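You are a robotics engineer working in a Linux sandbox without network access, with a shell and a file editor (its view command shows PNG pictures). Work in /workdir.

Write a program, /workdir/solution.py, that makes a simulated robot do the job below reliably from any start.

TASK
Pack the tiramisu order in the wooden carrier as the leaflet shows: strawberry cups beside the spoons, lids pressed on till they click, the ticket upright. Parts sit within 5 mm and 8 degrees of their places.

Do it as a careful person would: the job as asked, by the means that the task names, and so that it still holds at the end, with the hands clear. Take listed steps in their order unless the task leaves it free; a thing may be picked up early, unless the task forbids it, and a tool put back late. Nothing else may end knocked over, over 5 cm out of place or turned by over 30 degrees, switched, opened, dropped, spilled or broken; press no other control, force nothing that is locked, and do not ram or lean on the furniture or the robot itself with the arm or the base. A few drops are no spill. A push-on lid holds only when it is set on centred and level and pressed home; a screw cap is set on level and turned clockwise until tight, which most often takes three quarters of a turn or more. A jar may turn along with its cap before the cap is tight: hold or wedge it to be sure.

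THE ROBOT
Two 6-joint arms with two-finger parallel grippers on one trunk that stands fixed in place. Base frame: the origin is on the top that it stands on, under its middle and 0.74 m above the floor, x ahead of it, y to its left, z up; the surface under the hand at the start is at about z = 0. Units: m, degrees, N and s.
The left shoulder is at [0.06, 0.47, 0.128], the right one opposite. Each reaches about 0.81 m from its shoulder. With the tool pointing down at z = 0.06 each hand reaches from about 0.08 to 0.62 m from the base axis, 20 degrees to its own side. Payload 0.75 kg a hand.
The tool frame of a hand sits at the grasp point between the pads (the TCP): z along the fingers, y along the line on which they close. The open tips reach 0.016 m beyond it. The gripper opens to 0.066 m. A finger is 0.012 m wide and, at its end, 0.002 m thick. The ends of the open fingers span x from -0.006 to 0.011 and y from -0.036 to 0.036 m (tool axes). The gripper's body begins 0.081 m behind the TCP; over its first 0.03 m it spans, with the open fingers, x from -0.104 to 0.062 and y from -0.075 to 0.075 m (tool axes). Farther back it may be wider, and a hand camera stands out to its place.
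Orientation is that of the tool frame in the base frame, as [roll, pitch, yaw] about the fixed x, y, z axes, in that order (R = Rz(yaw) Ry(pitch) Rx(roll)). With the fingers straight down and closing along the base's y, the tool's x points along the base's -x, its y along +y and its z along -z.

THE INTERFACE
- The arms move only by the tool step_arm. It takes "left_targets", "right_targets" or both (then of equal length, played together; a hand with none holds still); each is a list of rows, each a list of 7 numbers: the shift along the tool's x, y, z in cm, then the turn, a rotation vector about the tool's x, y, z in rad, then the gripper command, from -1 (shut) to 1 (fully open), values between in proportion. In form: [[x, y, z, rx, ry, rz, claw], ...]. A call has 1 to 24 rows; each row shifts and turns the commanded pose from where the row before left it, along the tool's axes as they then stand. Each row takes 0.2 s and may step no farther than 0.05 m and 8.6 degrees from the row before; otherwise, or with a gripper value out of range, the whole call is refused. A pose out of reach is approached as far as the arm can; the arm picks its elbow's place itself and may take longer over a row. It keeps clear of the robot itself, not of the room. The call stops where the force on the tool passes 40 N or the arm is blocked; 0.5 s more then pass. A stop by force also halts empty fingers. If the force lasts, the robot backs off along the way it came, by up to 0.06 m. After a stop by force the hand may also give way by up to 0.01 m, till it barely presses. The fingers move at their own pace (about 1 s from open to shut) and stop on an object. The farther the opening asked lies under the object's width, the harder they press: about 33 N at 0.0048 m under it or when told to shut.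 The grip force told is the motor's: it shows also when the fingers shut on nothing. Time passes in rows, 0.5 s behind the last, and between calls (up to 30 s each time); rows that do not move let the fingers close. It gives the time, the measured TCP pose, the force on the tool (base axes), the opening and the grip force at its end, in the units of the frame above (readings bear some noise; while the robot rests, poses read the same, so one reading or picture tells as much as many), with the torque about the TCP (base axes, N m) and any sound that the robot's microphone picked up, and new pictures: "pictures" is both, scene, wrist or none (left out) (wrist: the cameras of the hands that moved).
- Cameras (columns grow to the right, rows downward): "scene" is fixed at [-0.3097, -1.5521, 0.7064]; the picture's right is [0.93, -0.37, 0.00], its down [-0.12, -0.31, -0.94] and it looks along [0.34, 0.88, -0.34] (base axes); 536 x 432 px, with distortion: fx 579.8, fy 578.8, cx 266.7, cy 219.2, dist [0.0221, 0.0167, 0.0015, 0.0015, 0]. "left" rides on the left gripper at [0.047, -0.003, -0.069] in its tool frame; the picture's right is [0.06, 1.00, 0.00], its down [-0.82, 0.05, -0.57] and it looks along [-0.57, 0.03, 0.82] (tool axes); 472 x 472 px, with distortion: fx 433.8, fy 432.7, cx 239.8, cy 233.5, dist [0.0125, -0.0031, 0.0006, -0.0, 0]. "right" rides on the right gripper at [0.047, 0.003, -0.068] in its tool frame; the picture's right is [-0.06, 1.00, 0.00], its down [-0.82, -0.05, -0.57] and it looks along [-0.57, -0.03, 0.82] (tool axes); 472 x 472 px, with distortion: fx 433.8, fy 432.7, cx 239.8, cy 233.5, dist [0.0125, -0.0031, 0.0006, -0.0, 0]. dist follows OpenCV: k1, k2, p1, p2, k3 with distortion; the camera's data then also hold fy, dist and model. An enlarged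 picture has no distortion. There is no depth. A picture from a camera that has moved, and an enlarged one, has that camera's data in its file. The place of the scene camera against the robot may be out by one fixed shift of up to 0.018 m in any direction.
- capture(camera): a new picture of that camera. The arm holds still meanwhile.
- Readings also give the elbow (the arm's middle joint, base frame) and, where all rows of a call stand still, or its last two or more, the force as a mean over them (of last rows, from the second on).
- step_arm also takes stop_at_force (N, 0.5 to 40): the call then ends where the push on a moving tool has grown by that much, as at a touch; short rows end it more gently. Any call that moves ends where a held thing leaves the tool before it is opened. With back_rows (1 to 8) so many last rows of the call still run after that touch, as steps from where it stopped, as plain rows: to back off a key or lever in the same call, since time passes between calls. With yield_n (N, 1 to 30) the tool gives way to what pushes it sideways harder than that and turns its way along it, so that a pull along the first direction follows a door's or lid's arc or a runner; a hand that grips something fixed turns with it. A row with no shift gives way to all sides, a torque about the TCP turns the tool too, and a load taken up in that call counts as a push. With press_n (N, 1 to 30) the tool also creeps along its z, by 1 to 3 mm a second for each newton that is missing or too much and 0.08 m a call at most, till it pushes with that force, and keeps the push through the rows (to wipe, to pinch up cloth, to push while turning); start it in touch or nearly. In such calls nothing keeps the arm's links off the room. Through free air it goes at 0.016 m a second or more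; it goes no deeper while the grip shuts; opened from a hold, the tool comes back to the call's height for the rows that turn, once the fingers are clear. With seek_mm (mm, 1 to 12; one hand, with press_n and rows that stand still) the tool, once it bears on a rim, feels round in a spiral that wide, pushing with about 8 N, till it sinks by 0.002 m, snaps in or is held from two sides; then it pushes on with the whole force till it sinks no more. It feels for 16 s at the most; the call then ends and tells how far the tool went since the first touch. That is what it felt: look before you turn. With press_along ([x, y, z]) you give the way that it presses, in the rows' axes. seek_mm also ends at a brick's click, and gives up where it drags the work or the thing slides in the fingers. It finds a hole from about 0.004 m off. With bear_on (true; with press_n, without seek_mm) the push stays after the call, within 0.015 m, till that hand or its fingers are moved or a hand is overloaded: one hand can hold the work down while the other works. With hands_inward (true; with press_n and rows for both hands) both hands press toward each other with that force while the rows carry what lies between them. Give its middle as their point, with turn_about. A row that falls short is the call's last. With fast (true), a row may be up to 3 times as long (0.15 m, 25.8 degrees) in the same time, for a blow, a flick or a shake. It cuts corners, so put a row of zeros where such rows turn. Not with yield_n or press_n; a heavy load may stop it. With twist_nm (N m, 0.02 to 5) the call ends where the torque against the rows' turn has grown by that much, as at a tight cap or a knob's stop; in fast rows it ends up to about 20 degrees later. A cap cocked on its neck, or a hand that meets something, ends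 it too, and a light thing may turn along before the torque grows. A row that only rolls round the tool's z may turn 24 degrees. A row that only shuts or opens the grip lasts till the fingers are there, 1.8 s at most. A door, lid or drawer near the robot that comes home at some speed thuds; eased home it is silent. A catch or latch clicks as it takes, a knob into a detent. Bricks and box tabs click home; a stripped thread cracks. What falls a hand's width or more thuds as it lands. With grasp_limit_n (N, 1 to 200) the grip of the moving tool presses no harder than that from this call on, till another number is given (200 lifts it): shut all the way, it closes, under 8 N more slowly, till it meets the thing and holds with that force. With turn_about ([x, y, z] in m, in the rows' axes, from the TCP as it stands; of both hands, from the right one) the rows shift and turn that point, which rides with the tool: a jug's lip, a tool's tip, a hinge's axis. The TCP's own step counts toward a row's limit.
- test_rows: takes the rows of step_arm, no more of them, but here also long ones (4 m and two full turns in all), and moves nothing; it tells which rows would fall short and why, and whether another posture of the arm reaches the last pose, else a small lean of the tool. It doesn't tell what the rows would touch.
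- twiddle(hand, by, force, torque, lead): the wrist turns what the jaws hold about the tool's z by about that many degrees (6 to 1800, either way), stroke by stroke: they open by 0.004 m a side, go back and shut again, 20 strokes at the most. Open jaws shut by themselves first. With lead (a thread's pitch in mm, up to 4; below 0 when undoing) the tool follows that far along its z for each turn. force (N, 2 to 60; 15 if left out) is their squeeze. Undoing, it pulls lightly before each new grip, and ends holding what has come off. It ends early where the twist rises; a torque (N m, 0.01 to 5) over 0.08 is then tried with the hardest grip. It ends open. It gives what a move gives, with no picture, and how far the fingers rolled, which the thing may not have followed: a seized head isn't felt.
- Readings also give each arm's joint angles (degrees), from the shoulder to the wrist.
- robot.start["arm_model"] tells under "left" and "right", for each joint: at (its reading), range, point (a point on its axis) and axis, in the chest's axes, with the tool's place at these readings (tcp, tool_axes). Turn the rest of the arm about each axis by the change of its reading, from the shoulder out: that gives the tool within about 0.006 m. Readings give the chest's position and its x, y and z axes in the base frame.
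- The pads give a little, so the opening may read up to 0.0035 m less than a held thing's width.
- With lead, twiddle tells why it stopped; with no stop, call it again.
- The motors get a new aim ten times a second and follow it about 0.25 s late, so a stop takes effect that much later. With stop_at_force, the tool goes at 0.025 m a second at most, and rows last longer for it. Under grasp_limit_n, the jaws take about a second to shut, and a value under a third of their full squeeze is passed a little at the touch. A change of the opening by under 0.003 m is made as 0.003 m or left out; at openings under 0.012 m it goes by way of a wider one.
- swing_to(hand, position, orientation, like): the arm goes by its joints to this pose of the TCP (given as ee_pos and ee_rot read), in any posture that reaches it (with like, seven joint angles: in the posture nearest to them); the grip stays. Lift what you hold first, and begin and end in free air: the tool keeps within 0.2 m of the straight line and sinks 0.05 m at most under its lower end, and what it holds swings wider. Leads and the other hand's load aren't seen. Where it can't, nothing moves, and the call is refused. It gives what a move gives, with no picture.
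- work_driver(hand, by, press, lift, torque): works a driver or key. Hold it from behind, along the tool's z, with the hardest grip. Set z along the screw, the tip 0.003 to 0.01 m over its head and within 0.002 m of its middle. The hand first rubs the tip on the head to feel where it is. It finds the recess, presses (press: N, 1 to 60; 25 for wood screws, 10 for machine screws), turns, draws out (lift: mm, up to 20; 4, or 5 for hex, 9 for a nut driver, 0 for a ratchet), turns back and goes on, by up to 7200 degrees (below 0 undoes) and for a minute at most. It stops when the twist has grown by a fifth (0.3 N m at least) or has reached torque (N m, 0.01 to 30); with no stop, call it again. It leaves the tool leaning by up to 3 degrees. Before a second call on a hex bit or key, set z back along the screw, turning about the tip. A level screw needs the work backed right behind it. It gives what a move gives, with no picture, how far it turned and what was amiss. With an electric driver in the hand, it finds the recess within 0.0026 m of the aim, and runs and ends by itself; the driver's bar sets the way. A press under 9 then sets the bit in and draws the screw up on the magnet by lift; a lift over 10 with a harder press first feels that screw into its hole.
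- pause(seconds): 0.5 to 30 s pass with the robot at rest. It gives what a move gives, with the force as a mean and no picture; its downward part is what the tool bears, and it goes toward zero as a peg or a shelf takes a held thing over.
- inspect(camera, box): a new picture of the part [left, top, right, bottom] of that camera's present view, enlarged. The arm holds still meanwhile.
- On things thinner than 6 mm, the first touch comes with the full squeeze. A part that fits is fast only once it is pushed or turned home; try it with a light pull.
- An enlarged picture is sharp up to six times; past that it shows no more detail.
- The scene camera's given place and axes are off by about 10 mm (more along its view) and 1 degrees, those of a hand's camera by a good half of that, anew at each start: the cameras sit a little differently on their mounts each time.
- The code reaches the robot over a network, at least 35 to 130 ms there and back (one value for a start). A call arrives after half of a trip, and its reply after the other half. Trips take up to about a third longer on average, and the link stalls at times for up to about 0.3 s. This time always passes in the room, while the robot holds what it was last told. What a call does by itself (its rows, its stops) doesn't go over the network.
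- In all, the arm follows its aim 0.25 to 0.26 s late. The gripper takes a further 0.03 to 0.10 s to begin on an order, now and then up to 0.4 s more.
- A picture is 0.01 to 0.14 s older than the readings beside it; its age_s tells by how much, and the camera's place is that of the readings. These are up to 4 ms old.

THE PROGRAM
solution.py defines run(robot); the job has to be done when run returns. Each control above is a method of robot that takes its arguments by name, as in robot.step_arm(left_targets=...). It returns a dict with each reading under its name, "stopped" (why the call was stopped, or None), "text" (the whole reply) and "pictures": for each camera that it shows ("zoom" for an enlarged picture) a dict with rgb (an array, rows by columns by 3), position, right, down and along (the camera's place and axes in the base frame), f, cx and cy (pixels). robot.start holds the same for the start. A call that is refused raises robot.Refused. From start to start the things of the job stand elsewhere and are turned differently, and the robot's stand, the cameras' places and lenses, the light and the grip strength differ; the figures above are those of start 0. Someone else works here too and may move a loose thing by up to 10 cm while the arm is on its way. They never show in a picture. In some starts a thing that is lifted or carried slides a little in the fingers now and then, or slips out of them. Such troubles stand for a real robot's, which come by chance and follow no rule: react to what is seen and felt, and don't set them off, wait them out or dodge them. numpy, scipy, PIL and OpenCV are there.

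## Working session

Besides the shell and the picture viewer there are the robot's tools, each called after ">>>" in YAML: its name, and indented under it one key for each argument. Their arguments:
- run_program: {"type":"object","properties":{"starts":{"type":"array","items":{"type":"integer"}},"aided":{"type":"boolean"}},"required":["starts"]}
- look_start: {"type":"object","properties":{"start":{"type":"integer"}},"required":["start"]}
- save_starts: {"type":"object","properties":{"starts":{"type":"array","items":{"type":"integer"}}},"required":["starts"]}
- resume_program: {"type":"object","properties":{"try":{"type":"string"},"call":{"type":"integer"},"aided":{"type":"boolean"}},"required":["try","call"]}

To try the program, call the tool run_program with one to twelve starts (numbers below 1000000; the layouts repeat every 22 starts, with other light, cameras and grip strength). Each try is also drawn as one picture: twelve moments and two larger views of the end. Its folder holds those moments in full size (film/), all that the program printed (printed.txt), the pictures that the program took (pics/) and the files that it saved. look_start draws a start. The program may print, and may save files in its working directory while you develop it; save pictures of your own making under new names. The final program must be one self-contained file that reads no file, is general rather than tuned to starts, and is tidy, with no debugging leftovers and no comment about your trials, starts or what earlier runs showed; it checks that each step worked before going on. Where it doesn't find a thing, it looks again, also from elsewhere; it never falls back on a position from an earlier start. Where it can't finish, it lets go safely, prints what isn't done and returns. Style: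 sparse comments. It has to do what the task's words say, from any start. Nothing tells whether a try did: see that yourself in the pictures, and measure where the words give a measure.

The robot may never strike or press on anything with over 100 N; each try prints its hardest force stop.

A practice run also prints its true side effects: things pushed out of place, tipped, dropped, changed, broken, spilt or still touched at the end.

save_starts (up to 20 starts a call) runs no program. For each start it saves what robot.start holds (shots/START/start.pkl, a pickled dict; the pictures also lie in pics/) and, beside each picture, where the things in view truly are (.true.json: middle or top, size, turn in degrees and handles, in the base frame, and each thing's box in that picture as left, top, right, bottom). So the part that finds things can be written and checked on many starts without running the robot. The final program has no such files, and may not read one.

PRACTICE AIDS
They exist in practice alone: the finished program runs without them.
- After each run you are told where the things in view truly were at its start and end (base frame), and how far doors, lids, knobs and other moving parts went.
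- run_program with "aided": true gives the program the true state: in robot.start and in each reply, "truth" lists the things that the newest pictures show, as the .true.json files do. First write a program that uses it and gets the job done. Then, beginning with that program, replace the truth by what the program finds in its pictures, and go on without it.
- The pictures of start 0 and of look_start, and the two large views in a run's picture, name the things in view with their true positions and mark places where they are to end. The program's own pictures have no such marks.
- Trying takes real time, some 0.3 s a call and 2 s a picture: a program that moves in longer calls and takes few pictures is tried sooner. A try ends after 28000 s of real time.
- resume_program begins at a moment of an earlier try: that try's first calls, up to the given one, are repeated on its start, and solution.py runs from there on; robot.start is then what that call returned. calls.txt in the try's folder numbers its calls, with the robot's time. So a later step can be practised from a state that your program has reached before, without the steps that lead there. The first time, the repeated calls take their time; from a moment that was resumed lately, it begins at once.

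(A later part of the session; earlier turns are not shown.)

```bash
cd /workdir && cat src/d_arm.py src/e_room.py
```

```text
# ---------------------------------------------------------------- arms

JOINTS = [0, 1, 3, 4, 5, 6]
OPEN = 66 * MM
# joint offsets, shift of the arm's base, length and turn of the hand
ERROR_SIZES = np.r_[np.array([1, 1, 1, 2.5, 2.5, 2.5]) * DEG, [1.5 * MM] * 4, [0.4 * DEG] * 3]


def camera_pose(picture):
    axes = np.array([picture["right"], picture["down"], picture["along"]]).T
    return pose(picture["position"], Rotation.from_matrix(axes).as_matrix())


class Arm:
    """Kinematics, calibration and motion of one arm. Angles q are those that the motors read."""

    def __init__(self, robot, hand):
        self.robot, self.hand, start = robot, hand, robot.start
        model = start["arm_model"][hand]
        chest = np.array([0, 0, start["chest position"][2]]).round(3)
        points, axes = (np.array(model[key])[JOINTS] for key in ("point", "axis"))
        self.shoulder = points[1] + chest
        self.upper, self.fore, self.palm = np.linalg.norm(
            [points[2] - points[1], points[4] - points[2], model["tcp"] - points[4]], axis=1)
        at = self.solve(pose(model["tcp"] + chest, np.array(model["tool_axes"]).T))
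        signs = np.sign((axes * self.frames(at)[1]).sum(1))
        room = (np.array(model["range"]) - np.array(model["at"])[:, None])[JOINTS] * DEG
        self.limits = np.sort(at[:, None] + signs[:, None] * room)
        self.errors = np.zeros(len(ERROR_SIZES))
        self.doubt = spread(10, 10, 10, 3, 3, 3)
        self.droop = np.zeros(6)
        self.claw, self.load, self.grip, self.partner = 1.0, None, None, None
        self.grey, self.table = np.zeros(2), np.inf
        self.read(start)
        self.command = self.q + self.lags(self.q)[0]
        self.mount = inv(self.chain(self.q)) @ camera_pose(start["pictures"][hand])

    def read(self, reply):
        turn = Rotation.from_euler("xyz", reply[self.hand + "_ee_rot"], degrees=True)
        self.q = self.solve(pose(reply[self.hand + "_ee_pos"], turn.as_matrix()))
        self.width = reply[self.hand + "_width"]

    def frames(self, q):
        """Tool pose, joint axes, elbow and wrist."""
        waist = about(2, q[..., 0])
        fore = waist @ about(1, q[..., 1] + q[..., 2])
        rolled = fore @ about(0, q[..., 3])
        hand = rolled @ about(1, q[..., 4]) @ about(0, q[..., 5])
        elbow = self.shoulder + self.upper * (waist @ about(1, q[..., 1]))[..., 0]
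        wrist = elbow + self.fore * fore[..., 0]
        axes = [waist[..., 2], waist[..., 1], waist[..., 1], fore[..., 0], rolled[..., 1], hand[..., 0]]
        tool = pose(wrist + self.palm * hand[..., 0], hand @ about(1, np.pi / 2))
        return tool, np.stack(axes, -2), elbow, wrist

    def chain(self, q):
        return self.frames(q)[0]

    def solve(self, T):
        """Joint angles for a pose; the elbow is straight where it is out of reach."""
        x, y, z = np.moveaxis(T[..., :3, 3] - self.palm * T[..., :3, 2] - self.shoulder, -1, 0)
        cosine = (x * x + y * y + z * z - self.upper ** 2 - self.fore ** 2) / (2 * self.upper * self.fore)
        waist, elbow = np.arctan2(y, x), np.arccos(np.clip(cosine, -1, 1))
        shoulder = -np.arctan2(z, np.hypot(x, y)) - np.arctan2(
            self.fore * np.sin(elbow), self.upper + self.fore * np.cos(elbow))
        N = about(1, -shoulder - elbow) @ about(2, -waist) @ T[..., :3, :3] @ about(1, -np.pi / 2)
        return np.stack([waist, shoulder, elbow, np.arctan2(N[..., 1, 0], -N[..., 2, 0]),
                         np.arccos(np.clip(N[..., 0, 0], -1, 1)), np.arctan2(N[..., 0, 1], N[..., 0, 2])], -1)

    def ends(self):
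        return pose(self.errors[6:9]), twist(np.r_[0, 0, self.errors[9:]])

    def tool(self, q=None):
        """Where the tool truly is."""
        base, hand = self.ends()
        return base @ self.chain((self.q if q is None else q) + self.errors[:6]) @ hand

    def angles(self, T):
        base, hand = self.ends()
        return self.solve(inv(base) @ T @ inv(hand)) - self.errors[:6]

    def strain(self, q):
        """0 for an easy posture, 1 and more at a limit or a singularity."""
        room = np.minimum(q - self.limits[:, 0], self.limits[:, 1] - q).min(-1) / DEG
        elbow, roll, pitch = np.moveaxis(q[..., 2:5], -1, 0) / DEG
        return np.max([(16 - room) / 12, (50 - elbow) / 34, (40 - pitch) / 25, (np.abs(roll) - 70) / 60,
                       0 * room], axis=0)

    def send(self, commands, **options):
        """Plays joint commands as rows. Returns the last reply and whether all rows ran."""
        rows, previous = [], self.command
        for command in commands:
            step = untwist(inv(self.chain(previous)) @ self.chain(command))
            parts = int(max(np.linalg.norm(step[:3]) / 0.046, np.linalg.norm(step[3:]) / (8 * DEG))) + 1
            for q in np.linspace(previous, command, parts + 1)[1:]:
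                step = untwist(inv(self.chain(previous)) @ self.chain(q))
                rows.append([*map(float, step[:3] * 100), *map(float, step[3:]), float(self.claw)])
                previous = q
        for first in range(0, len(rows), 24):
            reply = self.robot.step_arm(**{self.hand + "_targets": rows[first:first + 24]}, **options)
            self.read(reply)
            self.partner.read(reply)
            if reply["stopped"] or any("out of reach" in key for key in reply):
                self.command, self.droop = self.q, np.zeros(6)
                return reply, False
        self.command = previous
        return reply, True

    def paced(self, path, pace):
        """Rows' worth of a joint path, eased at both ends."""
        poses = self.chain(path)
        shift = np.linalg.norm(np.diff(poses[:, :3, 3], axis=0), axis=1)
        turn = Rotation.from_matrix(poses[:-1, :3, :3].transpose(0, 2, 1) @ poses[1:, :3, :3]).magnitude()
        done = np.r_[0, np.cumsum(np.maximum(shift / pace, turn / min(7 * DEG, 4 * pace)) + 1e-9)]
        for count in itertools.count(1):
            steps = np.minimum(np.minimum(np.arange(count) + 1, count - np.arange(count)) * 0.3, 1)
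            if steps.sum() >= done[-1]:
                marks = np.cumsum(steps) / steps.sum() * done[-1]
                return np.array([np.interp(marks, done, joint) for joint in path.T]).T

    def lags(self, q):
        """How far the commands must lead the joints, against gravity and against friction."""
        inner, outer = (np.hypot(*(p - self.shoulder)[:2]) for p in self.frames(q)[2:])
        sag = np.array([0, -2.7 * outer, -1.1 * (outer - inner), 0, 0, 0])
        return sag * DEG, np.array([0.13, 2.2 * outer, 0.16 + 1.1 * abs(outer - inner), 0.12, 0.2, 0.18]) * DEG

    def follow(self, path, pace=0.04, **options):
        """Moves along a joint path, and learns what droop the model of the lags leaves."""
        before = mark = self.q
        lead, ways, commands = self.command - before, np.zeros(6), []
        for q in self.paced(np.vstack([before, path]), pace):
            going = np.abs(q - mark) > 0.05 * DEG
            ways, mark = np.where(going, np.sign(q - mark), ways), np.where(going, q, mark)
            sag, friction = self.lags(q)
            commands.append(q + np.where(ways != 0, sag + self.droop + ways * friction, lead))
        reply, whole = self.send(commands + commands[-1:], **options)
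        if whole:
            lag = self.command - self.q - sag
            moved = ways * (self.q - before) > 0.15 * DEG
            self.droop = np.where(moved, lag - ways * friction, np.clip(self.droop, lag - friction, lag + friction))
        return reply, whole

    def glide(self, goal, pace=0.02, **options):
        return self.follow(self.angles(blend(self.tool(), goal, np.linspace(0, 1, 7)[1:])), pace, **options)

    def fingers(self, width, **options):
        self.claw = 2 * min(width / OPEN, 1) - 1
        return self.send([self.command], **options)[0]

    def error(self, goal, point):
        T = self.tool()
        return np.r_[carry(goal, point) - carry(T, point), rotvec(goal[:3, :3] @ T[:3, :3].T)]

    def correct(self, error, point):
        T, axes, elbow, wrist = self.frames(self.q)
        levers = carry(T, point) - [self.shoulder, self.shoulder, elbow, wrist, wrist, wrist]
        weights = 1 / np.r_[0.3 * MM, 0.3 * MM, 0.6 * MM, [0.3 * DEG] * 3]
        J = np.c_[np.cross(axes, levers), axes].T * weights[:, None]
        change = np.linalg.solve(J.T @ J + np.eye(6) / (1.5 * DEG) ** 2, J.T @ (error * weights))
        return self.follow([self.q + change], 0.02)

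    def settle(self, goal, point, within):
        """Corrects until a point that rides with the tool is where it would be at the goal."""
        for _ in range(8):
            error = self.error(goal, point)
            if np.linalg.norm(error[:3]) < within and abs(error[3:]).max() < 0.8 * DEG:
                break
            self.correct(0.8 * error, point)

    def descend(self, goal, point, gate, within):
        """Lowers a point that rides with the tool, plumb over its goal from the gate's height on.

        Returns how high over the goal it ends: more than a little if something bears it.
        """
        steps, patience = [], 10
        while True:
            error = self.error(goal, point)
            height, aside = -error[2], np.hypot(*error[:2])
            steps.append((height, self.droop))
            if len(steps) > 3 and steps[-4][0] - height < 1.2 * MM:
                self.droop = steps[-4][1]
                return height
            if height < 0.7 * MM:
                return height
            room = height - gate - 3 * MM
            step = np.clip(room if height > gate else (gate - height) / 2, 2.5 * MM, 8 * MM)
            if height > gate + MM and patience and (aside > within or abs(error[3:]).max() > 0.8 * DEG):
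                step = min(room / 2, 8 * MM)
                if step < 2.5 * MM:
                    steps, patience = [], patience - 1
            error *= 0.9 if aside > 2 * MM else 0.7 if height > gate else 0.4
            error[2] = -min(step, height + 0.3 * MM)
            if not self.correct(error, point)[1]:
                return height

# ---------------------------------------------------------------- clearance

def distance(solid, points, round_=False):
    """Signed distance from points to a box, or to the upright cylinder in it."""
    half = (solid[1] - solid[0]) / 2
    away = np.abs(points - solid.mean(0))
    if round_:
        away = np.stack([np.hypot(away[..., 0], away[..., 1]), away[..., 2]], -1)
        half = half[1:]
    away = away - half
    return np.linalg.norm(np.maximum(away, 0), axis=-1) + np.minimum(away.max(-1), 0)


def balls(solid, radius, pitch):
    """Spheres (x, y, z, r) that fill a box."""
    radius = min(radius, (solid[1] - solid[0]).min() / 2)
    axes = [np.linspace(low + radius, high - radius, int(np.ceil((high - low - 2 * radius - 1e-6) / pitch)) + 1)
            for low, high in solid.T]
    return np.array([(*p, radius) for p in itertools.product(*axes)])


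LINK = 48 * MM
HAND_SOLIDS = [box(28, 64, -18, 18, -95, -58), box(-45, 64, -76, 76, -112, -81), box(-105, -45, -45, 45, -150, -81),
               box(-45, 40, -45, 45, -215, -112)]
HAND_BALLS = np.vstack([balls(solid, 16 * MM, 24 * MM) for solid in HAND_SOLIDS])
FINGER_BALLS = np.vstack([
    balls(box(max(-3.5 - 0.42 * h, -40), min(8.5 + 0.2 * h, 22), 0, 2 * r, 17 - h - r, 17 - h + r), r * MM,
          max(4, 1.3 * r) * MM)
    for h, r in ((h, min(1 + 0.22 * h, 15)) for h in (1, 4, 8, 13, 19, 26, 35, 46, 59, 74, 90))])


def hand_balls(width):
    one = FINGER_BALLS + [0, width / 2, 0, 0]
    return np.vstack([one, one * [1, -1, 1, 1], HAND_BALLS])


def hand_solids(width):
    half = width / 2 / MM
    return HAND_SOLIDS + [
        np.sort(box(-4 - 0.42 * h, 9 + 0.2 * h, half, half + 2 + 0.44 * h, 17 - h, 27 - h) * [1, side, 1], axis=0)
        for h in range(10, 101, 10) for side in (-1, 1)]


def part_balls(kind, G):
    if kind.round:
        radius, top = kind.solids[0][1, 1:]
        rim = np.vstack([circle(radius - 5 * MM, z, 16)[0] for z in np.arange(5 * MM, top, 10 * MM)])
        spheres = np.c_[rim, np.full(len(rim), 5 * MM)]
    else:
        spheres = np.vstack([balls(solid, 6 * MM, 14 * MM) for solid in kind.solids])
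    return np.c_[carry(G, spheres[:, :3]), spheres[:, 3]]


def forearm(arm, T):
    """An arm's forearm and elbow as an obstacle, with its tool at T."""
    _, axes, elbow, _ = arm.frames(arm.angles(T))
    half = LINK / MM
    return ([box(-half, half, -half, half, -half, arm.fore / MM + half)], True,
            pose(elbow, np.c_[np.cross(axes[2], axes[3]), axes[2], axes[3]]))


def clearance(arm, poses, spheres, obstacles, floor=0.0):
    """For each tool pose, the least gap from the forearm and the spheres on the tool to the obstacles."""
    points = spheres[:, :3] @ poses[:, :3, :3].transpose(0, 2, 1) + poses[:, None, :3, 3]
    _, _, elbow, wrist = arm.frames(arm.angles(poses))
    points = np.hstack([points, np.linspace(elbow, wrist, 9, axis=1)])
    radii = np.r_[spheres[:, 3], [LINK] * 9]
    gap = points[..., 2] - floor
    for solids, round_, T in obstacles:
        local = carry(inv(T), points)
        near = distance(np.array([np.min(solids, (0, 1)), np.max(solids, (0, 1))]), local) - radii < 0.04
        for solid in solids if near.any() else ():
            gap[near] = np.minimum(gap[near], distance(solid, local[near], round_))
    return np.minimum((gap - radii).min(1), 0.04)


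def sweep(A, B, axis, long_way):
    """Poses from A to B on an arc round an upright axis, keeping a load level."""
    share = np.linspace(0, 1, 25)
    a, b = (complex(*(T[:2, 3] - axis[:2])) for T in (A, B))
    ground = np.linspace(abs(a), abs(b), 25) * np.exp(1j * (np.angle(a) + share * np.angle(b / a)))
    spin = np.angle(complex(*B[:2, 1]) / complex(*A[:2, 1]))
    spin -= long_way * np.sign(spin) * 2 * np.pi
    poses = blend(A, flat(0, 0, -spin) @ B, share)
    points = np.c_[ground.real + axis[0], ground.imag + axis[1], poses[:, 2, 3]]
    return pose(points, about(2, share * spin) @ poses[:, :3, :3])


def facing(arm, target, heading, tilt, range_):
    """Tool pose that has the target at this range, in the part of the picture that is free of the fingers."""
    T = downward((0, 0, 0), heading, tilt)
    return shifted(T, target - carry(T @ arm.mount, unit(np.array([0, -0.1, 1])) * range_))


def outlook(arm, radius, z, tilt, azimuth):
    heading = np.sign(arm.shoulder[1]) * azimuth * DEG
    return downward(np.r_[arm.shoulder[:2] + radius * about(2, heading)[:2, 0], z], heading, tilt * DEG)


# radius round the shoulder, height, tilt and azimuth (below 0: inward)
PARKED = (0.15, 0.26, -20, -5)
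OUTLOOKS = [(0.27, 0.31, -10, azimuth) for azimuth in (-86, -58, -30, -2)] + [(0.15, 0.26, -20, -65), PARKED]


class Thing:
    def __init__(self, kind, T=None):
        self.kind, self.T = kind, T
        self.seat = None  # its pose in the carrier, once it is packed

    @property
    def middle(self):
        return carry(self.T, UP * self.kind.height)


class Room:
    """The arms and the things on the table."""

    def __init__(self, robot):
        self.robot = robot
        self.left, self.right = self.arms = [Arm(robot, hand) for hand in HANDS]
        self.left.partner, self.right.partner = self.right, self.left
        self.things = [Thing(kind) for kind in [CARRIER, LEAFLET, RACK] + ORDER]
        self.carrier, self.leaflet, self.rack = self.things[:3]
        self.fixed = [([box(-55, 55, -55, 55, 0, 600)], True, pose())]
        for arm in self.arms:
            self.fixed.append(([box(-105, 105, -105, 105, 0, 8), box(-70, 70, -70, 70, 0, 165)], True,
                               flat(*arm.shoulder[:2])))

    def all_of(self, *kinds):
        return [thing for thing in self.things if thing.kind in kinds]

    def standing(self, *skip):
        held = [arm.load for arm in self.arms]
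        return [t for t in self.things if t.T is not None and t not in skip and t not in held]

    def put(self, thing, T):
        thing.T = T
        for packed in self.things if thing is self.carrier else ():
            if packed.seat is not None:
                packed.T = T @ packed.seat

    def obstacles(self, arm, *skip, partner_at=None):
        """What an arm must keep clear of, with the other hand where it is or at the poses given."""
        found = self.fixed + [(t.kind.solids, t.kind.round, t.T) for t in self.standing(*skip)]
        other = arm.partner
        for T in [other.tool()] if partner_at is None else partner_at:
            found += [(hand_solids(other.width), False, T), forearm(other, T)]
            if other.load and other.load not in skip:
                found.append((other.load.kind.solids, other.load.kind.round, T @ other.grip))
        return found

    def route(self, arm, goal):
        """A clear joint path to a pose, as low as may be but above whatever stands on the table."""
        start, obstacles, spheres = arm.tool(), self.obstacles(arm), hand_balls(arm.width)
        if arm.load:
            spheres = np.vstack([spheres, part_balls(arm.load.kind, arm.grip)])
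        ends = np.array([start, goal])
        needed = clearance(arm, ends, spheres, obstacles) - 1.5 * MM
        if needed[1] < -2 * MM:
            raise Blocked(f"something is where the {arm.hand} hand should go")
        allowed = max(0.9, arm.strain(arm.angles(ends)).max() + 0.05)
        lowest = (ends[:, 2, 3] - (ends[:, 2, :3] @ spheres[:, :3].T + ends[:, 2:3, 3]).min(1)).max() + 0.072
        best = None
        for lift, pull, way in itertools.product((0, 0.02, 0.04, 0.07, 0.1, 0.15, 0.2), (0, 0.05), range(3)):
            height = max(min(ends[:, 2, 3]), lowest) + lift
            A, B = (shifted(T, np.r_[unit((arm.shoulder - T[:3, 3])[:2]) * pull, max(0, height - T[2, 3])])
                    for T in ends)
            if way == 2:
                across = np.linspace(arm.angles(A), arm.angles(B), 25)
            else:
                across = arm.angles(sweep(A, B, arm.shoulder, way))
            path = np.vstack([arm.angles(blend(start, A, np.linspace(0, 1, 7))), across,
                              arm.angles(blend(B, goal, np.linspace(0, 1, 7)))])
            if arm.strain(path).max() > allowed or np.abs(np.diff(path, axis=0)).max() > 25 * DEG:
                continue
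            poses = arm.tool(path)
            # near either end the gap may be as small as it is there
            along = np.linalg.norm(poses[:, None, :3, 3] - ends[:, :3, 3], axis=2)
            least = np.minimum((needed + 0.15 * along).min(1), 0.018)
            spare = (clearance(arm, poses, spheres, obstacles) - least).min()
            if spare >= 0:
                return path
            if best is None or spare > best[0]:
                best = spare, path
        if best is None or best[0] < -0.008:
            raise Blocked(f"the {arm.hand} arm has no clear way")
        return best[1]

    def travel(self, arm, goal):
        if not arm.load and arm.claw < 1:
            arm.fingers(OPEN)
        for _ in range(3):
            if np.abs(arm.angles(goal) - arm.q).max() < 0.7 * DEG or arm.follow(self.route(arm, goal))[1]:
                return
        raise Trouble(f"the {arm.hand} arm is held up")

    def park(self, arm):
        if np.abs(arm.angles(outlook(arm, *PARKED)) - arm.q).max() > 12 * DEG:
            self.travel(arm, outlook(arm, *PARKED))

    def vantages(self, arm, target, ranges, *skip, partner_at=None):
        """Easy, clear tool poses from which the camera sees a point."""
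        azimuth = np.arctan2(*(target - arm.shoulder)[1::-1])
        poses = np.array([facing(arm, target, azimuth + turn * DEG, tilt * DEG, range_) for range_ in ranges
                          for turn in range(-90, 91, 15) for tilt in (-25, -12, 0, 12, 25, 38)])
        poses = poses[arm.strain(arm.angles(poses)) < 0.72]
        for solids, _, T in self.obstacles(arm, *skip, partner_at=partner_at):
            eyes = carry(inv(T), (poses @ arm.mount)[:, :3, 3])
            poses = poses[~hides(solids, carry(inv(T), target), eyes, 0.0)]
        gaps = clearance(arm, poses, hand_balls(OPEN), self.obstacles(arm, partner_at=partner_at), 0.05)
        return poses[gaps > 0.03]

    def look(self, arm):
        return View(self.robot.capture(camera=arm.hand)["pictures"][arm.hand], arm)
```

```bash
cd /workdir && cat src/f_survey.py src/g_plan.py src/h_hand.py
```

```text
# ---------------------------------------------------------------- finding things

STILL = spread(2, 2, 0.1, 0.1, 0.1, 1.5)
ROUGH = spread(12, 12, 0.1, 0.1, 0.1, 6)
TABLE = ((0.0, 0.66), (-0.62, 0.68))


def sight(room, view, thing, T, cov, doubt=None):
    """Fits a thing near the pose T. The fit's T is where it is as that arm reckons."""
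    arm, back = view.arm, inv(view.camera)
    M = back @ T
    cov = cov + seen_from(arm.mount @ M, arm.doubt if doubt is None else doubt)
    size = np.abs(np.array(thing.kind.solids)).max() / 2
    sigma = np.sqrt(np.diag(cov))
    reach = 2.5 * np.hypot(sigma[:3].max(), size * sigma[3:].max()) * view.f[0] / np.linalg.norm(M[:3, 3])
    screens = [(solids, back @ P) for solids, _, P in room.obstacles(arm, thing, room.leaflet)]
    if arm.load not in (None, thing):
        screens.append((arm.load.kind.solids, inv(arm.mount) @ arm.grip))
    fit = Fit(view, thing.kind.shape, M, cov, int(np.clip(reach, 5, 70)), screens)
    fit.T = view.camera @ fit.M
    fit.good = fit.support > 0.6 and fit.count >= 20
    return fit


def upright(fit, kind):
    """The pose on the table of a thing that a fit has found."""
    middle = carry(fit.T, UP * kind.height)
    return flat(*middle[:2], 0 if kind.round else yaw_of(fit.T))


def best_views(views, kind, T, count):
    """The views that show the most of a part's outline, from the nearest."""
    def merit(view):
        M = inv(view.camera) @ T
        here = carry(M, np.reshape([list(itertools.product(*solid.T)) for solid in kind.solids], (-1, 3)))
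        shown = (view.shows(view.project(here)) & (here[:, 2] > 0.02)).mean()
        return shown ** 2 / np.linalg.norm(M[:3, 3])
    return [view for view in sorted(views, key=merit, reverse=True)[:count] if merit(view) > 0]


def plan_view(views, tint, z, xs, ys):
    """The level z seen from above: how much each spot looks like that material, -0.5 to 0.5."""
    points = np.stack([*np.meshgrid(xs, ys), np.full((len(ys), len(xs)), z)], -1).reshape(-1, 3)
    total, weight = np.zeros(len(points)), np.full(len(points), 1e-6)
    for view in views:
        camera = view.camera
        here = carry(inv(camera), points)
        uv = view.project(here)
        w = view.shows(uv) * (here[:, 2] > 0.02) * ((camera[2, 3] - z) / np.linalg.norm(here, axis=1)) ** 4
        total += w * (sample(view.map(tint), uv.reshape(len(ys), len(xs), 2)).ravel() - 0.5)
        weight += w
    return (total / weight).reshape(len(ys), len(xs)).astype(np.float32)


def candidates(views, kind, area, count, pitch=4 * MM):
    """Likely poses of a part in an area, the best first, by its footprint."""
    reach = int(np.abs(np.array(kind.solids)[:, :, :2]).max() * 1.45 / pitch) + 5
    xs, ys = (np.arange(low - reach * pitch, high + reach * pitch, pitch) for low, high in area)
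    image = plan_view(views, kind.shape.tint, kind.height, xs, ys)
    steps = np.arange(-reach, reach + 1) * pitch
    grid = np.stack(np.meshgrid(steps, steps, [0.0]), -1)[:, :, 0]
    outline = [solid * [1, 1, 0] + [[0, 0, -1], [0, 0, 1]] for solid in kind.solids]
    yaws = np.arange(-40, 41, 4) if kind is LEAFLET else np.arange(0, 1 if kind.round else 180, 4)
    scores = []
    for yaw in yaws * DEG:
        away = np.min([distance(solid, grid @ about(2, yaw), kind.round) for solid in outline], axis=0)
        inside, outside = away < -2 * MM, (away > 3 * MM) & (away < 15 * MM)
        template = (inside / inside.sum() - outside / outside.sum()).astype(np.float32)
        scores.append(cv2.matchTemplate(image, template, cv2.TM_CCORR))
    score, which, found = np.max(scores, axis=0), np.argmax(scores, axis=0), []
    while len(found) < count and score.max() > 0.25:
        row, column = np.unravel_index(score.argmax(), score.shape)
        found.append(flat(xs[column + reach], ys[row + reach], yaws[which[row, column]] * DEG))
        cv2.circle(score, (int(column), int(row)), max(10, reach // 2), 0, -1)
    return found


def confirm(room, thing, views, guesses, cov):
    """Takes the guess that the views bear out best as the thing's pose."""
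    kind = thing.kind
    views = best_views(views, kind, guesses[0], 3)
    trials = [[sight(room, view, thing, T, cov) for view in views] for T in guesses]
    fits = max(trials, key=lambda fits: sum(fit.count * fit.support for fit in fits))
    for fit in fits:
        if fit.good and np.linalg.eigvalsh(fit.cov[:2, :2])[-1] < (3 * MM) ** 2:
            T = upright(fit, kind)
            twins = [t for t in room.standing(thing) if t.kind.round and kind.round]
            if all(np.linalg.norm((T - t.T)[:2, 3]) > 0.04 for t in twins):
                room.put(thing, T)
                return True
    return False


def locate(room, thing, views, anywhere=False):
    """Finds a thing that stands on the table: where it was, or near there, or anywhere."""
    kind, area = thing.kind, TABLE
    if thing.T is not None:
        if confirm(room, thing, views, [thing.T], STILL):
            return True
        if not anywhere:
            area = thing.T[:2, 3:] + [-0.13, 0.13]
    for T in candidates(views, kind, area, 10 if kind.round else 4):
        if confirm(room, thing, views, [T @ flat(0, 0, k * np.pi / 2) for k in range(kind.turns)], ROUGH):
            return True
    return False


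def calibrate(arms, fits):
    """Fits both arms' errors to sightings of one part that lies still on the table."""
    count = len(ERROR_SIZES)
    start = np.r_[fits[0].T[:2, 3], yaw_of(fits[0].T)]
    weights = []
    for fit in fits:
        cov = fit.cov + seen_from(fit.view.arm.mount @ fit.M, spread(0.4, 0.4, 0.4, 0.12, 0.12, 0.12))
        weights.append(np.linalg.inv(np.linalg.cholesky(cov)))

    def place(x):
        return flat(*(start + x[2 * count:] * [50 * MM, 50 * MM, 10 * DEG]))

    def misses(x):
        for arm, errors in zip(arms, x[:2 * count].reshape(2, count)):
            arm.errors = errors * ERROR_SIZES
        back = inv(place(x))
        return np.array([weight @ untwist(back @ fit.view.camera @ fit.M) for fit, weight in zip(fits, weights)])

    x = np.concatenate([arm.errors / ERROR_SIZES for arm in arms] + [np.zeros(3)])
    for tolerance in (1e6, 100, 25, 15):
        miss = misses(x)
        trust = 1 / np.sqrt(1 + (miss ** 2).sum(1, keepdims=True) / tolerance)
        J = np.array([((misses(x + step) - miss) * trust).ravel() * 1e3 for step in np.eye(len(x)) * 1e-3]).T
        x = x - np.linalg.solve(J.T @ J + np.eye(len(x)), J.T @ (miss * trust).ravel() + x)
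    return place(x), np.linalg.norm(misses(x), axis=1)


def find_mount(arm, views):
    """Finds the camera's place on the hand from the open fingers, which stay put in its pictures."""
    view = View({**views[0].picture, "rgb": np.mean([view.picture["rgb"] for view in views], axis=0)}, arm)
    view.free[2:-2, 3:-2] = True
    told = arm.mount
    cov = seen_from(inv(told), spread(6, 6, 6, 0.35, 0.35, 0.35))
    fits = [Fit(view, Fingers(view.width), inv(told @ pose(UP * depth * MM)), cov, 70) for depth in (0, -6, 6, -12, 12)]
    best = max(fits, key=lambda fit: fit.support)
    if best.support < 0.6:
        raise Trouble(f"the {arm.hand} camera doesn't show its fingers")
    arm.mount = inv(best.M)
    arm.grey = np.median([view.grey for view in views], axis=0)
    arm.table = np.median([view.table for view in views])
    for view in views:
        view.develop()


def scan(room, arm):
    room.park(arm.partner)
    views = []
    for place in OUTLOOKS:
        room.travel(arm, outlook(arm, *place))
        views.append(room.look(arm))
    return views


def calibrate_on_carrier(room, views):
    carrier = room.carrier
    fits = [fit for fit in (sight(room, view, carrier, carrier.T, STILL) for view in views) if fit.good]
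    if {fit.view.arm for fit in fits} != set(room.arms):
        raise Trouble("the carrier isn't seen by both cameras")
    carrier.T, misses = calibrate(room.arms, fits)
    return misses


def find_rack(room, views):
    """Finds the rack, and which way round it stands by the ticket."""
    rack, (ticket,) = room.rack, room.all_of(TICKET)
    if not locate(room, rack, views):
        return False
    ways = [rack.T, rack.T @ flat(0, 0, np.pi)]
    slot = flat(0, RACK_TICKET * MM, 0, TICKET.height)
    xs = np.arange(-0.02, 0.021, 0.004)
    rack.T = max(ways, key=lambda T: plan_view(views, "yellow", slot[2, 3], *((T @ slot)[:2, 3:] + xs)).sum())
    ticket.T = rack.T @ flat(0, RACK_TICKET * MM, -np.pi / 2, RACK_FLOOR)
    for spoon, y in zip(room.all_of(SPOON), RACK_SLOTS):
        spoon.T = rack.T @ flat(0, y * MM, -np.pi / 2, RACK_FLOOR)
    return True


def understand(room, views):
    """Finds all that the views show."""
    for T in candidates(views, LEAFLET, TABLE, 1):
        room.leaflet.T = T
    find_rack(room, views)
    for thing in room.all_of(ICE, HOLDER, STRAWBERRY, COFFEE, LID):
        locate(room, thing, views)


def survey(room):
    views = []
    for arm in room.arms:
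        own = scan(room, arm)
        find_mount(arm, own)
        views += own
    if not locate(room, room.carrier, views):
        raise Trouble("the carrier isn't found")
    calibrate_on_carrier(room, views)
    for arm in room.arms:
        arm.doubt = spread(3, 3, 3, 0.8, 0.8, 0.8)
    understand(room, views)
    for arm in room.arms[::-1]:
        poses = room.vantages(arm, room.carrier.middle, (0.26, 0.32), room.carrier)
        seen = [view.q for view in views if view.arm is arm]
        for _ in range(5):
            novelty = np.linalg.norm(arm.angles(poses)[:, None] - seen, axis=2).min(1)
            room.travel(arm, poses[novelty.argmax()])
            views.append(room.look(arm))
            seen.append(arm.q)
        room.park(arm)
    calibrate_on_carrier(room, views)
    for arm in room.arms:
        arm.doubt = spread(1.2, 1.2, 1.2, 0.3, 0.3, 0.3)
    understand(room, views)

# ---------------------------------------------------------------- choosing grips

class Hold:
    """How a part is handled; lengths in mm."""

    def __init__(self, headings, height, depth, width, opening, squeeze, entry, within):
        self.headings = np.array(headings) * DEG  # of the tool in the part's frame
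        self.height = height * MM  # of the grip on the part
        self.pad = np.array([2 * MM, 0, TIP - depth * MM])  # of the grip on the tool
        self.width, self.opening, self.squeeze = width * MM, opening * MM, squeeze
        self.entry = entry * MM  # how high above its seat the part meets its opening
        self.within = within * MM

    def grasps(self, tilt):
        point = UP * (self.height + 4 * MM * abs(np.sin(tilt)))
        return np.array([downward(point, heading, tilt) @ pose(-self.pad) for heading in self.headings])


ANY = range(0, 360, 15)
HOLDS = {ICE: Hold((0, 180), 15, 5, 36, 58, 20, 8, 0.7),
         HOLDER: Hold((0, 180), 46, 10, 4, 26, 20, 9, 0.5),
         STRAWBERRY: Hold(ANY, 57, 13, 51, 66, 10, 29, 1.5),
         COFFEE: Hold(ANY, 57, 13, 51, 66, 10, 29, 1.5),
         LID: Hold(ANY, 7, 4, 56, 66, 10, 5, 0.6),
         SPOON: Hold((90, 270), 84, 9, 2, 22, 20, 34, 0.5),
         TICKET: Hold((0, 180), 74, 9, 1.5, 22, 20, 34, 0.5)}
TILTS = np.arange(-48, 49, 8) * DEG


def effort(room, arm, poses, thing):
    """How awkward each tool pose is for taking or leaving a thing; infinite where it can't be had."""
    q = arm.angles(poses)
    strain = np.maximum(arm.strain(q), arm.strain(arm.angles(raised(poses, 0.045))))
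    cost = np.where(strain < 0.97, 3 * np.maximum(strain - 0.4, 0) ** 2, np.inf)
    cost += 0.2 * (q[:, 5] / np.pi) ** 2 + 0.6 * (1 + poses[:, 2, 2])
    cost += 2 * np.maximum(0, -poses[:, 1, 3] * np.sign(arm.shoulder[1]))
    ok = np.isfinite(cost)
    obstacles = room.obstacles(arm, thing, partner_at=[])
    gap = clearance(arm, poses[ok], hand_balls(HOLDS[thing.kind].opening), obstacles, -1)
    cost[ok] += np.where(gap > 0.5 * MM, np.maximum(1 - gap / 0.012, 0) ** 2, np.inf)
    return cost


def turn_cost(kind, angle):
    """The ticket should keep its printed side the way the leaflet shows."""
    return (kind is TICKET) * 0.6 * (1 - np.cos(angle))


def plan(room, thing, target):
    """The best arm and grasp to carry a thing to a pose in one go, or None."""
    hold, options = HOLDS[thing.kind], []
    for arm, tilt in itertools.product(room.arms, TILTS):
        grasps = hold.grasps(tilt)
        take = effort(room, arm, thing.T @ grasps, thing)
        if np.isfinite(take).any():
            turns = hold.headings[:, None] - hold.headings
            total = take + (effort(room, arm, target @ grasps, thing) + turn_cost(thing.kind, turns)).min(1)
            options.append((total.min(), arm, grasps[total.argmin()]))
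    cost, arm, grasp = min(options, key=lambda option: option[0], default=(np.inf, None, None))
    return (arm, grasp, cost) if np.isfinite(cost) else None


def best_turn(room, arm, target):
    """Of the turns in which the held thing looks the same, the easiest one at the target."""
    thing, hold = arm.load, HOLDS[arm.load.kind]
    turns = hold.headings - hold.headings[0]
    spins = pose(np.zeros((len(turns), 3)), about(2, turns))
    cost = effort(room, arm, target @ spins @ inv(arm.grip), thing) + turn_cost(thing.kind, turns)
    return spins[cost.argmin()] if np.isfinite(cost.min()) else None


def seats(kind):
    """Where parts of a kind belong, in the carrier's frame."""
    holes = [flat(x * MM, y * MM, 0, FLOOR) for x, y in HOLES]
    return {ICE: [pose(UP * FLOOR)], HOLDER: [pose(UP * LEDGE)], STRAWBERRY: holes[:2], COFFEE: holes[2:],
            LID: [raised(hole, LID_SEAT) for hole in holes],
            SPOON: [flat(110.15 * MM, y * MM, 0, FLOOR) for y in SPOON_SLOTS],
            TICKET: [flat(0, 102 * MM, 0, FLOOR)]}[kind]

# ---------------------------------------------------------------- handling

RIGID = spread(0.2, 0.2, 0.2, 0.05, 0.05, 0.05)
LEANING = spread(1.5, 1.5, 0.3, 2.5, 2.5, 2)
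SLID = spread(3, 0.4, 3, 0.8, 4, 0.8)


def watch(room, arm, target, *skip, partner_at=None, face=None):
    """Brings a camera to where it sees a point well, and the face with that normal."""
    poses = room.vantages(arm, target, (0.24, 0.28, 0.33, 0.4), *skip, partner_at=partner_at)
    rays = target - (poses @ arm.mount)[:, :3, 3]
    q = arm.angles(poses)
    cost = 6 * np.linalg.norm(rays, axis=1) + arm.strain(q) + 0.3 * q[:, 5] ** 2 / 4 + 0.1 * np.abs(q - arm.q).sum(1)
    cost += np.abs(unit(rays)[:, 2] + 0.75) if face is None else -2.5 * np.abs(unit(rays) @ face)
    for T in poses[np.argsort(cost)[:6]]:
        try:
            return room.travel(arm, T)
        except Blocked:
            continue
    raise Blocked(f"the {arm.hand} camera has no place to look from")


def regard(room, arm, view):
    """Measures how the held thing sits in the fingers."""
    pad = pose(HOLDS[arm.load.kind].pad)
    for scale in (1, 9):
        cov = seen_from(inv(pad) @ arm.grip, SLID * np.sqrt(np.outer(*[[scale, 1, scale, 1, scale, 1]] * 2)))
        fit = sight(room, view, arm.load, arm.tool(view.q) @ arm.grip, cov, RIGID)
        if fit.good:
            arm.grip = arm.mount @ fit.M
            return fit
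    raise Trouble(f"the {arm.load.kind.name} isn't in the hand")


def pick(room, arm, thing, grasp):
    hold = HOLDS[thing.kind]
    gate = np.max(thing.kind.solids, (0, 1))[2] - hold.height + TIP - hold.pad[2] + 2 * MM
    room.travel(arm, raised(thing.T @ grasp, gate + 0.016))
    fit = sight(room, room.look(arm), thing, thing.T, LEANING if thing.kind in (SPOON, TICKET) else STILL)
    if not fit.good:
        raise Trouble(f"the {thing.kind.name} isn't where it was")
    if hold.opening < OPEN:
        arm.fingers(hold.opening)
    if arm.descend(fit.T @ grasp, hold.pad, gate, 1.5 * MM) > 3 * MM:
        raise Trouble(f"the fingers don't get down round the {thing.kind.name}")
    arm.fingers(0, grasp_limit_n=hold.squeeze)
    if not -4.5 * MM < arm.width - hold.width < 2.5 * MM:
        raise Trouble(f"the fingers missed the {thing.kind.name}")
    grip = inv(arm.tool()) @ fit.T
    arm.load, arm.grip = thing, shifted(grip, [0, -carry(grip, UP * hold.height)[1], 0])
    arm.glide(raised(arm.tool(), 0.04), 0.012)
    regard(room, arm, room.look(arm))


def align(room, arm):
    """Looks with both cameras; returns the carrier's pose as the arm reckons and corrects the grip to it."""
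    thing, carrier, view = arm.load, room.carrier, room.look(arm)
    held = regard(room, arm, view)
    own = sight(room, view, carrier, carrier.T, RIGID)
    W, cov = (own.T, own.cov) if own.good else (carrier.T, seen_from(inv(arm.tool()) @ carrier.T, arm.doubt))
    view = room.look(arm.partner)
    base = sight(room, view, carrier, carrier.T, RIGID)
    if base.good:
        relative = inv(W) @ held.T
        seen = sight(room, view, thing, base.T @ relative, held.cov + seen_from(relative, cov), RIGID)
        if seen.good:
            arm.grip = inv(arm.tool()) @ W @ inv(base.T) @ seen.T
    return W


def lower(arm, target, hold):
    """Lowers the held thing into its opening; False if it comes to bear on the rim."""
    height = arm.descend(target @ inv(arm.grip), arm.grip[:3, 3], hold.entry, hold.within)
    if height < 4 * MM or arm.load.kind is LID:
        return True
    arm.glide(raised(target, hold.entry + 10 * MM) @ inv(arm.grip), 0.01)
    return False


def release(arm):
    hold = HOLDS[arm.load.kind]
    arm.load.T, arm.load = arm.tool() @ arm.grip, None
    arm.fingers(hold.opening)
    arm.glide(raised(arm.tool(), 0.04), 0.012)


def approach(room, arm, down, rise):
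    """Brings the tool that high over a pose, or nearer to the shoulder where that is out of easy reach."""
    inward = np.r_[unit((arm.shoulder - down[:3, 3])[:2]), 0]
    poses = np.array([shifted(down, UP * rise + inward * pull) for pull in np.arange(0, 0.1, 0.015)])
    room.travel(arm, poses[np.argmax(arm.strain(arm.angles(poses)) < 0.85)])


def place(room, arm, seat):
    thing, hold, carrier = arm.load, HOLDS[arm.load.kind], room.carrier
    spin = best_turn(room, arm, carrier.T @ seat)
    if spin is None:
        raise Trouble(f"the {thing.kind.name} can't be brought to its place")
    seat = seat @ spin
    hover = max(hold.entry, 0.04 - seat[2, 3]) + 0.014
    down = carrier.T @ seat @ inv(arm.grip)
    approach(room, arm, down, max(hover, 0.08 - seat[2, 3]))
    face = (carrier.T @ seat)[:3, int(thing.kind is TICKET)] if thing.kind in (SPOON, TICKET) else None
    watch(room, arm.partner, carry(carrier.T @ seat, UP * hover), carrier, thing, face=face,
          partner_at=[arm.tool(), down, raised(down, hover)])
    room.look(arm.partner)
    arm.glide(raised(down, hover))
    for _ in range(6):
        W = align(room, arm)
        if lower(arm, W @ seat, hold):
            break
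    else:
        raise Trouble(f"the {thing.kind.name} won't go in")
    release(arm)
    thing.seat, thing.T = seat, carrier.T @ seat
```

```bash
cd /workdir && cat tmp/x4.py tmp/logger.py tmp/o.sh tmp/fv.py tmp/ed.py tmp/t17.py; cat tmp/dev.py
```

```text
def refresh(room,thing):
    arm=min(room.arms,key=lambda a:np.linalg.norm(a.shoulder-thing.middle))
    room.park(arm.partner); watch(room,arm,thing.middle,thing); v=[room.look(arm)]
    return locate(room,thing,v)
def press(room,arm,thing):
    T=arm.tool(); arm.fingers(0)
    top=raised(thing.T,.0165)[:3,3]; tip=np.array([2.6*MM,0,TIP]); goal=shifted(T,top-carry(T,tip))
    print('h',arm.descend(raised(goal,-.01),tip,.015,1*MM))
    for n in (8,12,16,20,25,30):
        r,_=arm.send([arm.command]*4,press_n=n,press_along=[float(x) for x in -arm.tool()[2,:3]])
        print('press',n,arm.error(goal,tip)*_U,r[arm.hand+'_wrist_force'],r['text'] if n==8 else '')
        if 'click' in r['text']: print(r['text']); break
    arm.command=arm.q
    arm.glide(raised(goal,.04))
def run(robot):
    room = Room(robot)
    survey(room)
    for kind in (ICE, HOLDER, STRAWBERRY, COFFEE, LID, SPOON, TICKET):
        for thing, seat in zip(room.all_of(kind), seats(kind)):
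            for k in range(3):
                try:
                    if kind not in (SPOON,TICKET): refresh(room,thing)
                    arm, grasp, _ = plan(room, thing, room.carrier.T @ seat)
                    room.park(arm.partner)
                    pick(room, arm, thing, grasp); break
                except Trouble:
                    arm.load=None; arm.fingers(OPEN); arm.glide(raised(arm.tool(),.04))
            place(room, arm, seat)
            sight(room,room.look(arm),thing,thing.T,STILL); sight(room,room.look(arm.partner),thing,thing.T,STILL)
            if kind is LID: press(room,arm,thing); room.look(arm.partner)

import pickle as _pk, sys as _sys, traceback as _tb, time as _time
_U=np.repeat([1000,1/DEG],3)
class _S: log=[]; fits=[]; t=0; truth={}; n=0
class _Log:
    def __init__(s, robot):
        s._r=robot; s.start=robot.start; s.Refused=robot.Refused; _S.log=[('start',{},s._slim(robot.start))]
    def _slim(s,r):
        r=dict(r); r['pictures']={k:{**p,'rgb':cv2.imencode('.png',np.ascontiguousarray(p['rgb']))[1]} for k,p in r.get('pictures',{}).items()}; return r
    def __getattr__(s,name):
        def call(**k):
            r=getattr(s._r,name)(**k); _S.log.append((name,k,s._slim(r))); _S.t=r.get('t',_S.t)
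            odd={a:b for a,b in r.items() if b is not None and not isinstance(b,np.ndarray) and a not in ('t','text','pictures','truth','stopped') and not a.startswith(('left_','right_','chest','left joints','right joints'))}
            if r.get('stopped') or (odd and name!='capture'): _p('!!',name,r.get('stopped'),odd)
            return r
        return call
def _p(*a): print('%4d %5.0f'%(len(_S.log)-1,_S.t),*a)
_vi=View.__init__
def _view(s,picture,arm): s.i=len(_S.log)-1; _vi(s,picture,arm)
View.__init__=_view
_sight=sight
def sight(room,view,thing,T,cov,doubt=None):
    f=_sight(room,view,thing,T,cov,doubt); a=view.arm
    _S.fits.append(dict(i=view.i,hand=a.hand,q=view.q,width=view.width,mount=a.mount,errors=a.errors,grey=a.grey,table=a.table,kind=thing.kind.name,guess=f.guess,prior=f.prior,reach=f.reach,behind=f.behind,M=f.M,support=f.support,count=f.count,good=f.good))
    if _S.n:
        tr=_S.log[view.i][2].get('truth'); e=''
        if tr:
            tr=tr['things'] if isinstance(tr,dict) else tr; c=carry(f.T,np.mean([np.min(thing.kind.solids,(0,1)),np.max(thing.kind.solids,(0,1))],0)*([0,0,1] if thing.kind is not CARRIER else 1))
            t=min(tr,key=lambda t:np.linalg.norm(t['centre']-c),default=None)
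            if t: e='tru %s y%.0f t%s'%((c-t['centre'])*1e3,wrap(yaw_of(f.T)-t['yaw']*DEG)/DEG,t['tilt'])
        _p('   fit#%d'%(len(_S.fits)-1),a.hand[0],thing.kind.name[:6],'OK' if f.good else 'BAD','%.2f'%f.support,f.count,untwist(inv(T)@f.T)*_U,e)
    return f
_desc=Arm.descend; _corr=Arm.correct
def _de(s,goal,point,gate,within):
    tr=[]
    def co(s,e,p): r=_corr(s,e,p); tr.append(s.error(goal,point)*_U); return r
    Arm.correct=co; tr.append(s.error(goal,point)*_U)
    try: r=_desc(s,goal,point,gate,within)
    finally: Arm.correct=_corr
    _p('   descend gate %.0f:'%(gate*1e3),' '.join('%.1f/%.1f'%(-e[2],np.hypot(*e[:2])) for e in tr),tr[-1][3:],np.array(_S.log[-1][2].get(s.hand+'_wrist_force',0))); return r
Arm.descend=_de
_fing=Arm.fingers
def _fi(s,w,**k):
    r=_fing(s,w,**k)
    if w==0: _p('   shut %.1f F %s'%(s.width*1e3,r[s.hand+'_finger_force']))
    return r
Arm.fingers=_fi
def _wrap(name):
    f=globals()[name]
    def g(*a,**k):
        _p(name,*[x.hand if isinstance(x,Arm) else x.kind.name if isinstance(x,Thing) else '' for x in a])
        try: r=f(*a,**k)
        except Trouble as e: _p(name,'TROUBLE',e); raise
        if name=='survey': _S.n=1; _S.room=a[0]; _p('carrier',a[0].carrier.T[:2,3],yaw_of(a[0].carrier.T)/DEG,[t.kind.name for t in a[0].things if t.T is None])
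        if name=='plan' and r: _p('  plan',r[0].hand,'tilt %.0f cost %.2f'%(-np.arcsin(r[1][2,0])/DEG,r[2]))
        if isinstance(r,(bool,np.bool_)): _p(' ',name,'->',r)
        return r
    globals()[name]=g
for _n in ('survey','plan','pick','place','lower','release','press','hand_over','seated','search','set_down'):
    if _n in globals(): _wrap(_n)
_run=run
def run(robot):
    np.set_printoptions(suppress=True,precision=1,linewidth=200,floatmode='fixed')
    r=_Log(robot); out=_sys.stdout; _sys.stdout=open('out.txt','w',buffering=1); t0=_time.time()
    try: _run(r)
    except BaseException:
        print(_tb.format_exc()); print(_tb.format_exc()[-300:],file=out)
    finally:
        _p('end, real %.0f s'%(_time.time()-t0)); _sys.stdout=out; _pk.dump(_S.log,open('log.pkl','wb')); _pk.dump(_S.fits,open('fits.pkl','wb'))
#!/bin/bash
# o.sh run from-call to-call
awk -v a=${2:-0} -v b=${3:-99999} '($1 !~ /^[0-9]+$/ && on) || ($1 ~ /^[0-9]+$/ && (on = ($1>=a && $1<=b)))' $(ls -d /workdir/runs/$1 | tail -1)/out.txt | sed 's/  */ /g; s/\[ /[/g; s/-0\.0\b/0/g; s/ 0\.0\b/ 0/g' | cut -c1-${W:-260} | grep -v "^ *[0-9]* [0-9]* \(plan\|lower\|release\|place\) [a-z ]*$"
# usage: fv.py run fit-numbers... ; re-runs the logged fits with the present code and draws them
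exec(open('/workdir/tmp/dev.py').read())
KINDS={k.name:k for k in ORDER+[CARRIER,RACK]}
def opened(run):
    d=sorted(glob.glob(f'/workdir/runs/{run}'))[-1]; L=pickle.load(open(d+'/log.pkl','rb')); F=pickle.load(open(d+'/fits.pkl','rb'))
    class Rb: start=fat(L[0][2])
    return Room(Rb),L,F
def refit(R,L,r):
    a=R.left if r['hand']=='left' else R.right
    for k in 'q width mount errors grey table'.split(): setattr(a,k,r[k])
    v=View(fat(L[r['i']][2])['pictures'][a.hand],a)
    return Fit(v,KINDS[r['kind']].shape,r['guess'],np.linalg.inv(r['prior']),r['reach'],r['behind'])
if __name__=='__main__':
    R,L,F=opened(sys.argv[1]); ims=[]
    for n in sys.argv[2:]:
        if n[0]=='c': ims.append(cv2.resize(list(fat(L[int(n[1:])][2])['pictures'].values())[0]['rgb'],(944,944),interpolation=cv2.INTER_CUBIC)); continue
        im=None
        for m in n.rstrip('z').split('+'):
            f=refit(R,L,F[int(m)]); print(m,F[int(m)]['kind'],'%.2f'%f.support,f.count,untwist(inv(f.guess)@f.M)*U,np.sqrt(np.diag(f.cov))*U); im=draw(f,im,4 if n[-1]=='z' else 2)
        if n[-1]=='z':
            uv=f.outline()[1]*4; c=(uv.min(0)+uv.max(0))/2; s=int(np.ptp(uv,axis=0).max()*1.15+80); im=cv2.getRectSubPix(im,(s,s),tuple(c))
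        ims.append(im)
    n=len(ims); show(ims,min(n,2) if n in(1,2,4) else 3 if n<=6 else 4,size=640 if n<=2 else 520 if n<=4 else 440 if n<=6 else 350)
def sub(f,a,b,n=1):
    f='/workdir/'+f; s=open(f).read(); assert a in s,(f,a); open(f,'w').write(s.replace(a,b) if n==0 else s.replace(a,b,n))
def cut(f,a,b,new):
    f='/workdir/'+f; s=open(f).read(); i=s.index(a); j=s.index(b,i) if b else len(s); open(f,'w').write(s[:i]+new+s[j:])
exec(open('/workdir/tmp/fv.py').read().split("if __name__")[0])
R,L,F=opened('017_start0'); ims=[]; ims2=[]
for n in (194,199,207):
    f=refit(R,L,F[n]); v=f.view; p,uv,nn,k=f.outline()
    print(n,f.support,'table',v.table,v.arm.table,'grey',v.grey,v.arm.grey)
    for d in (-3,-8,4): print('  ',d,sample(v.level,(uv+d*nn)[None])[0][::8],sample(v.saturation,(uv+d*nn)[None])[0][::8])
    off,w=find_edges(v,'white',uv,nn,k,3); print('  off',off[::4].round(1),'\n  w',w[::4].round(1))
    c=tuple((uv.min(0)+uv.max(0))); s=int(np.ptp(uv,axis=0).max()*2.5)
    ims.append(cv2.getRectSubPix(draw(f),(s,s),c)); ims2.append(cv2.getRectSubPix(cv2.resize((v.map('white')*255).astype(np.uint8)[...,None].repeat(3,2),None,fx=2,fy=2),(s,s),c))
show(ims+ims2,3,size=400)
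import sys,pickle,glob,json,os,time
G=globals()
for f in sorted(glob.glob('/workdir/src/*.py')): exec(compile(open(f).read(),f,'exec'),G)
np.set_printoptions(suppress=True,precision=2,linewidth=200)
U=np.repeat([1000,1/DEG],3)
def draw(fit,im=None,scale=2):
    if im is None: im=cv2.resize(fit.view.rgb.astype(np.uint8),None,fx=scale,fy=scale,interpolation=cv2.INTER_CUBIC)
    p,uv,n,k=fit.outline()
    for a,kk in zip(uv,k): cv2.circle(im,tuple(((a+.5)*scale*16-8).round().astype(int)),int(10*scale**.5),[(0,255,0),(0,255,255),(255,0,255)][kk],-1,cv2.LINE_AA,4)
    return im
def show(ims,cols=2,out='/workdir/tmp/m.png',size=None):
    ims=[cv2.resize(i,(size,size),interpolation=cv2.INTER_AREA) if size else i for i in ims]
    while len(ims)%cols: ims.append(ims[0]*0)
    cv2.imwrite(out,np.vstack([np.hstack(ims[i:i+cols]) for i in range(0,len(ims),cols)])[...,::-1])
def fat(r):
    r=dict(r); r['pictures']={k:{**p,'rgb':cv2.imdecode(p['rgb'],1)} for k,p in r.get('pictures',{}).items()}; return r
def load(run):
    d=glob.glob(f'/workdir/runs/{run}')[0]; L=pickle.load(open(d+'/log.pkl','rb'))
    class Rb: start=fat(L[0][2])
    R=Room(Rb); V=[]
    for i,(n,k,r) in enumerate(L):
        for a in R.arms:
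            if a.hand+'_ee_pos' in r: a.read(r)
            if i and a.hand in r['pictures']: v=View(fat(r)['pictures'][a.hand],a); v.i=i; V.append(v)
    for a in R.arms: find_mount(a,[v for v in V if v.arm is a][:6])
    for v in V: v.develop()
    R.truth=json.load(open(d+'/truth.json')) if os.path.exists(d+'/truth.json') else None
    return R,V,L
def truthT(t):
    n=t['name']; T=flat(*t['centre'][:2],t['yaw']*DEG)
    if 'carrier' in n: T=T@pose((-.01,-.007,0))
    if 'spoon' in n or 'ticket' in n: T=raised(T,.006)
    return T
NAMES={'carrier':'carrier','ice pack':'ice','pot holder':'holder','strawberry cup':'straw','coffee cup':'coffee','lid':'lid','spoon':'spoon','ticket':'ticket'}
def layout(S):
    class Rb: start=pickle.load(open(f'/workdir/shots/{S}/start.pkl','rb'))
    R=Room(Rb); tr={}
    for f in sorted(glob.glob(f'/workdir/shots/{S}/pics/*.true.json')):
        for t in json.load(open(f))['things']: tr[(t['name'],tuple(t['centre']))]=t
    tr=list(tr.values())
    for th in R.things:
        c=[t for t in tr if NAMES.get(th.kind.name,'??') in t['name']]
        if c: th.T=truthT(c[0]); tr.remove(c[0])
    tk=R.all_of(TICKET)[0].T; R.rack.T=flat(round(tk[0,3],2),tk[1,3]+.0855)
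    x=R.rack.T[0,3]; R.leaflet.T=flat(x+.036,R.rack.T[1,3]-.36)
    for a in R.arms: a.q=a.angles(outlook(a,*PARKED))
    return R
```

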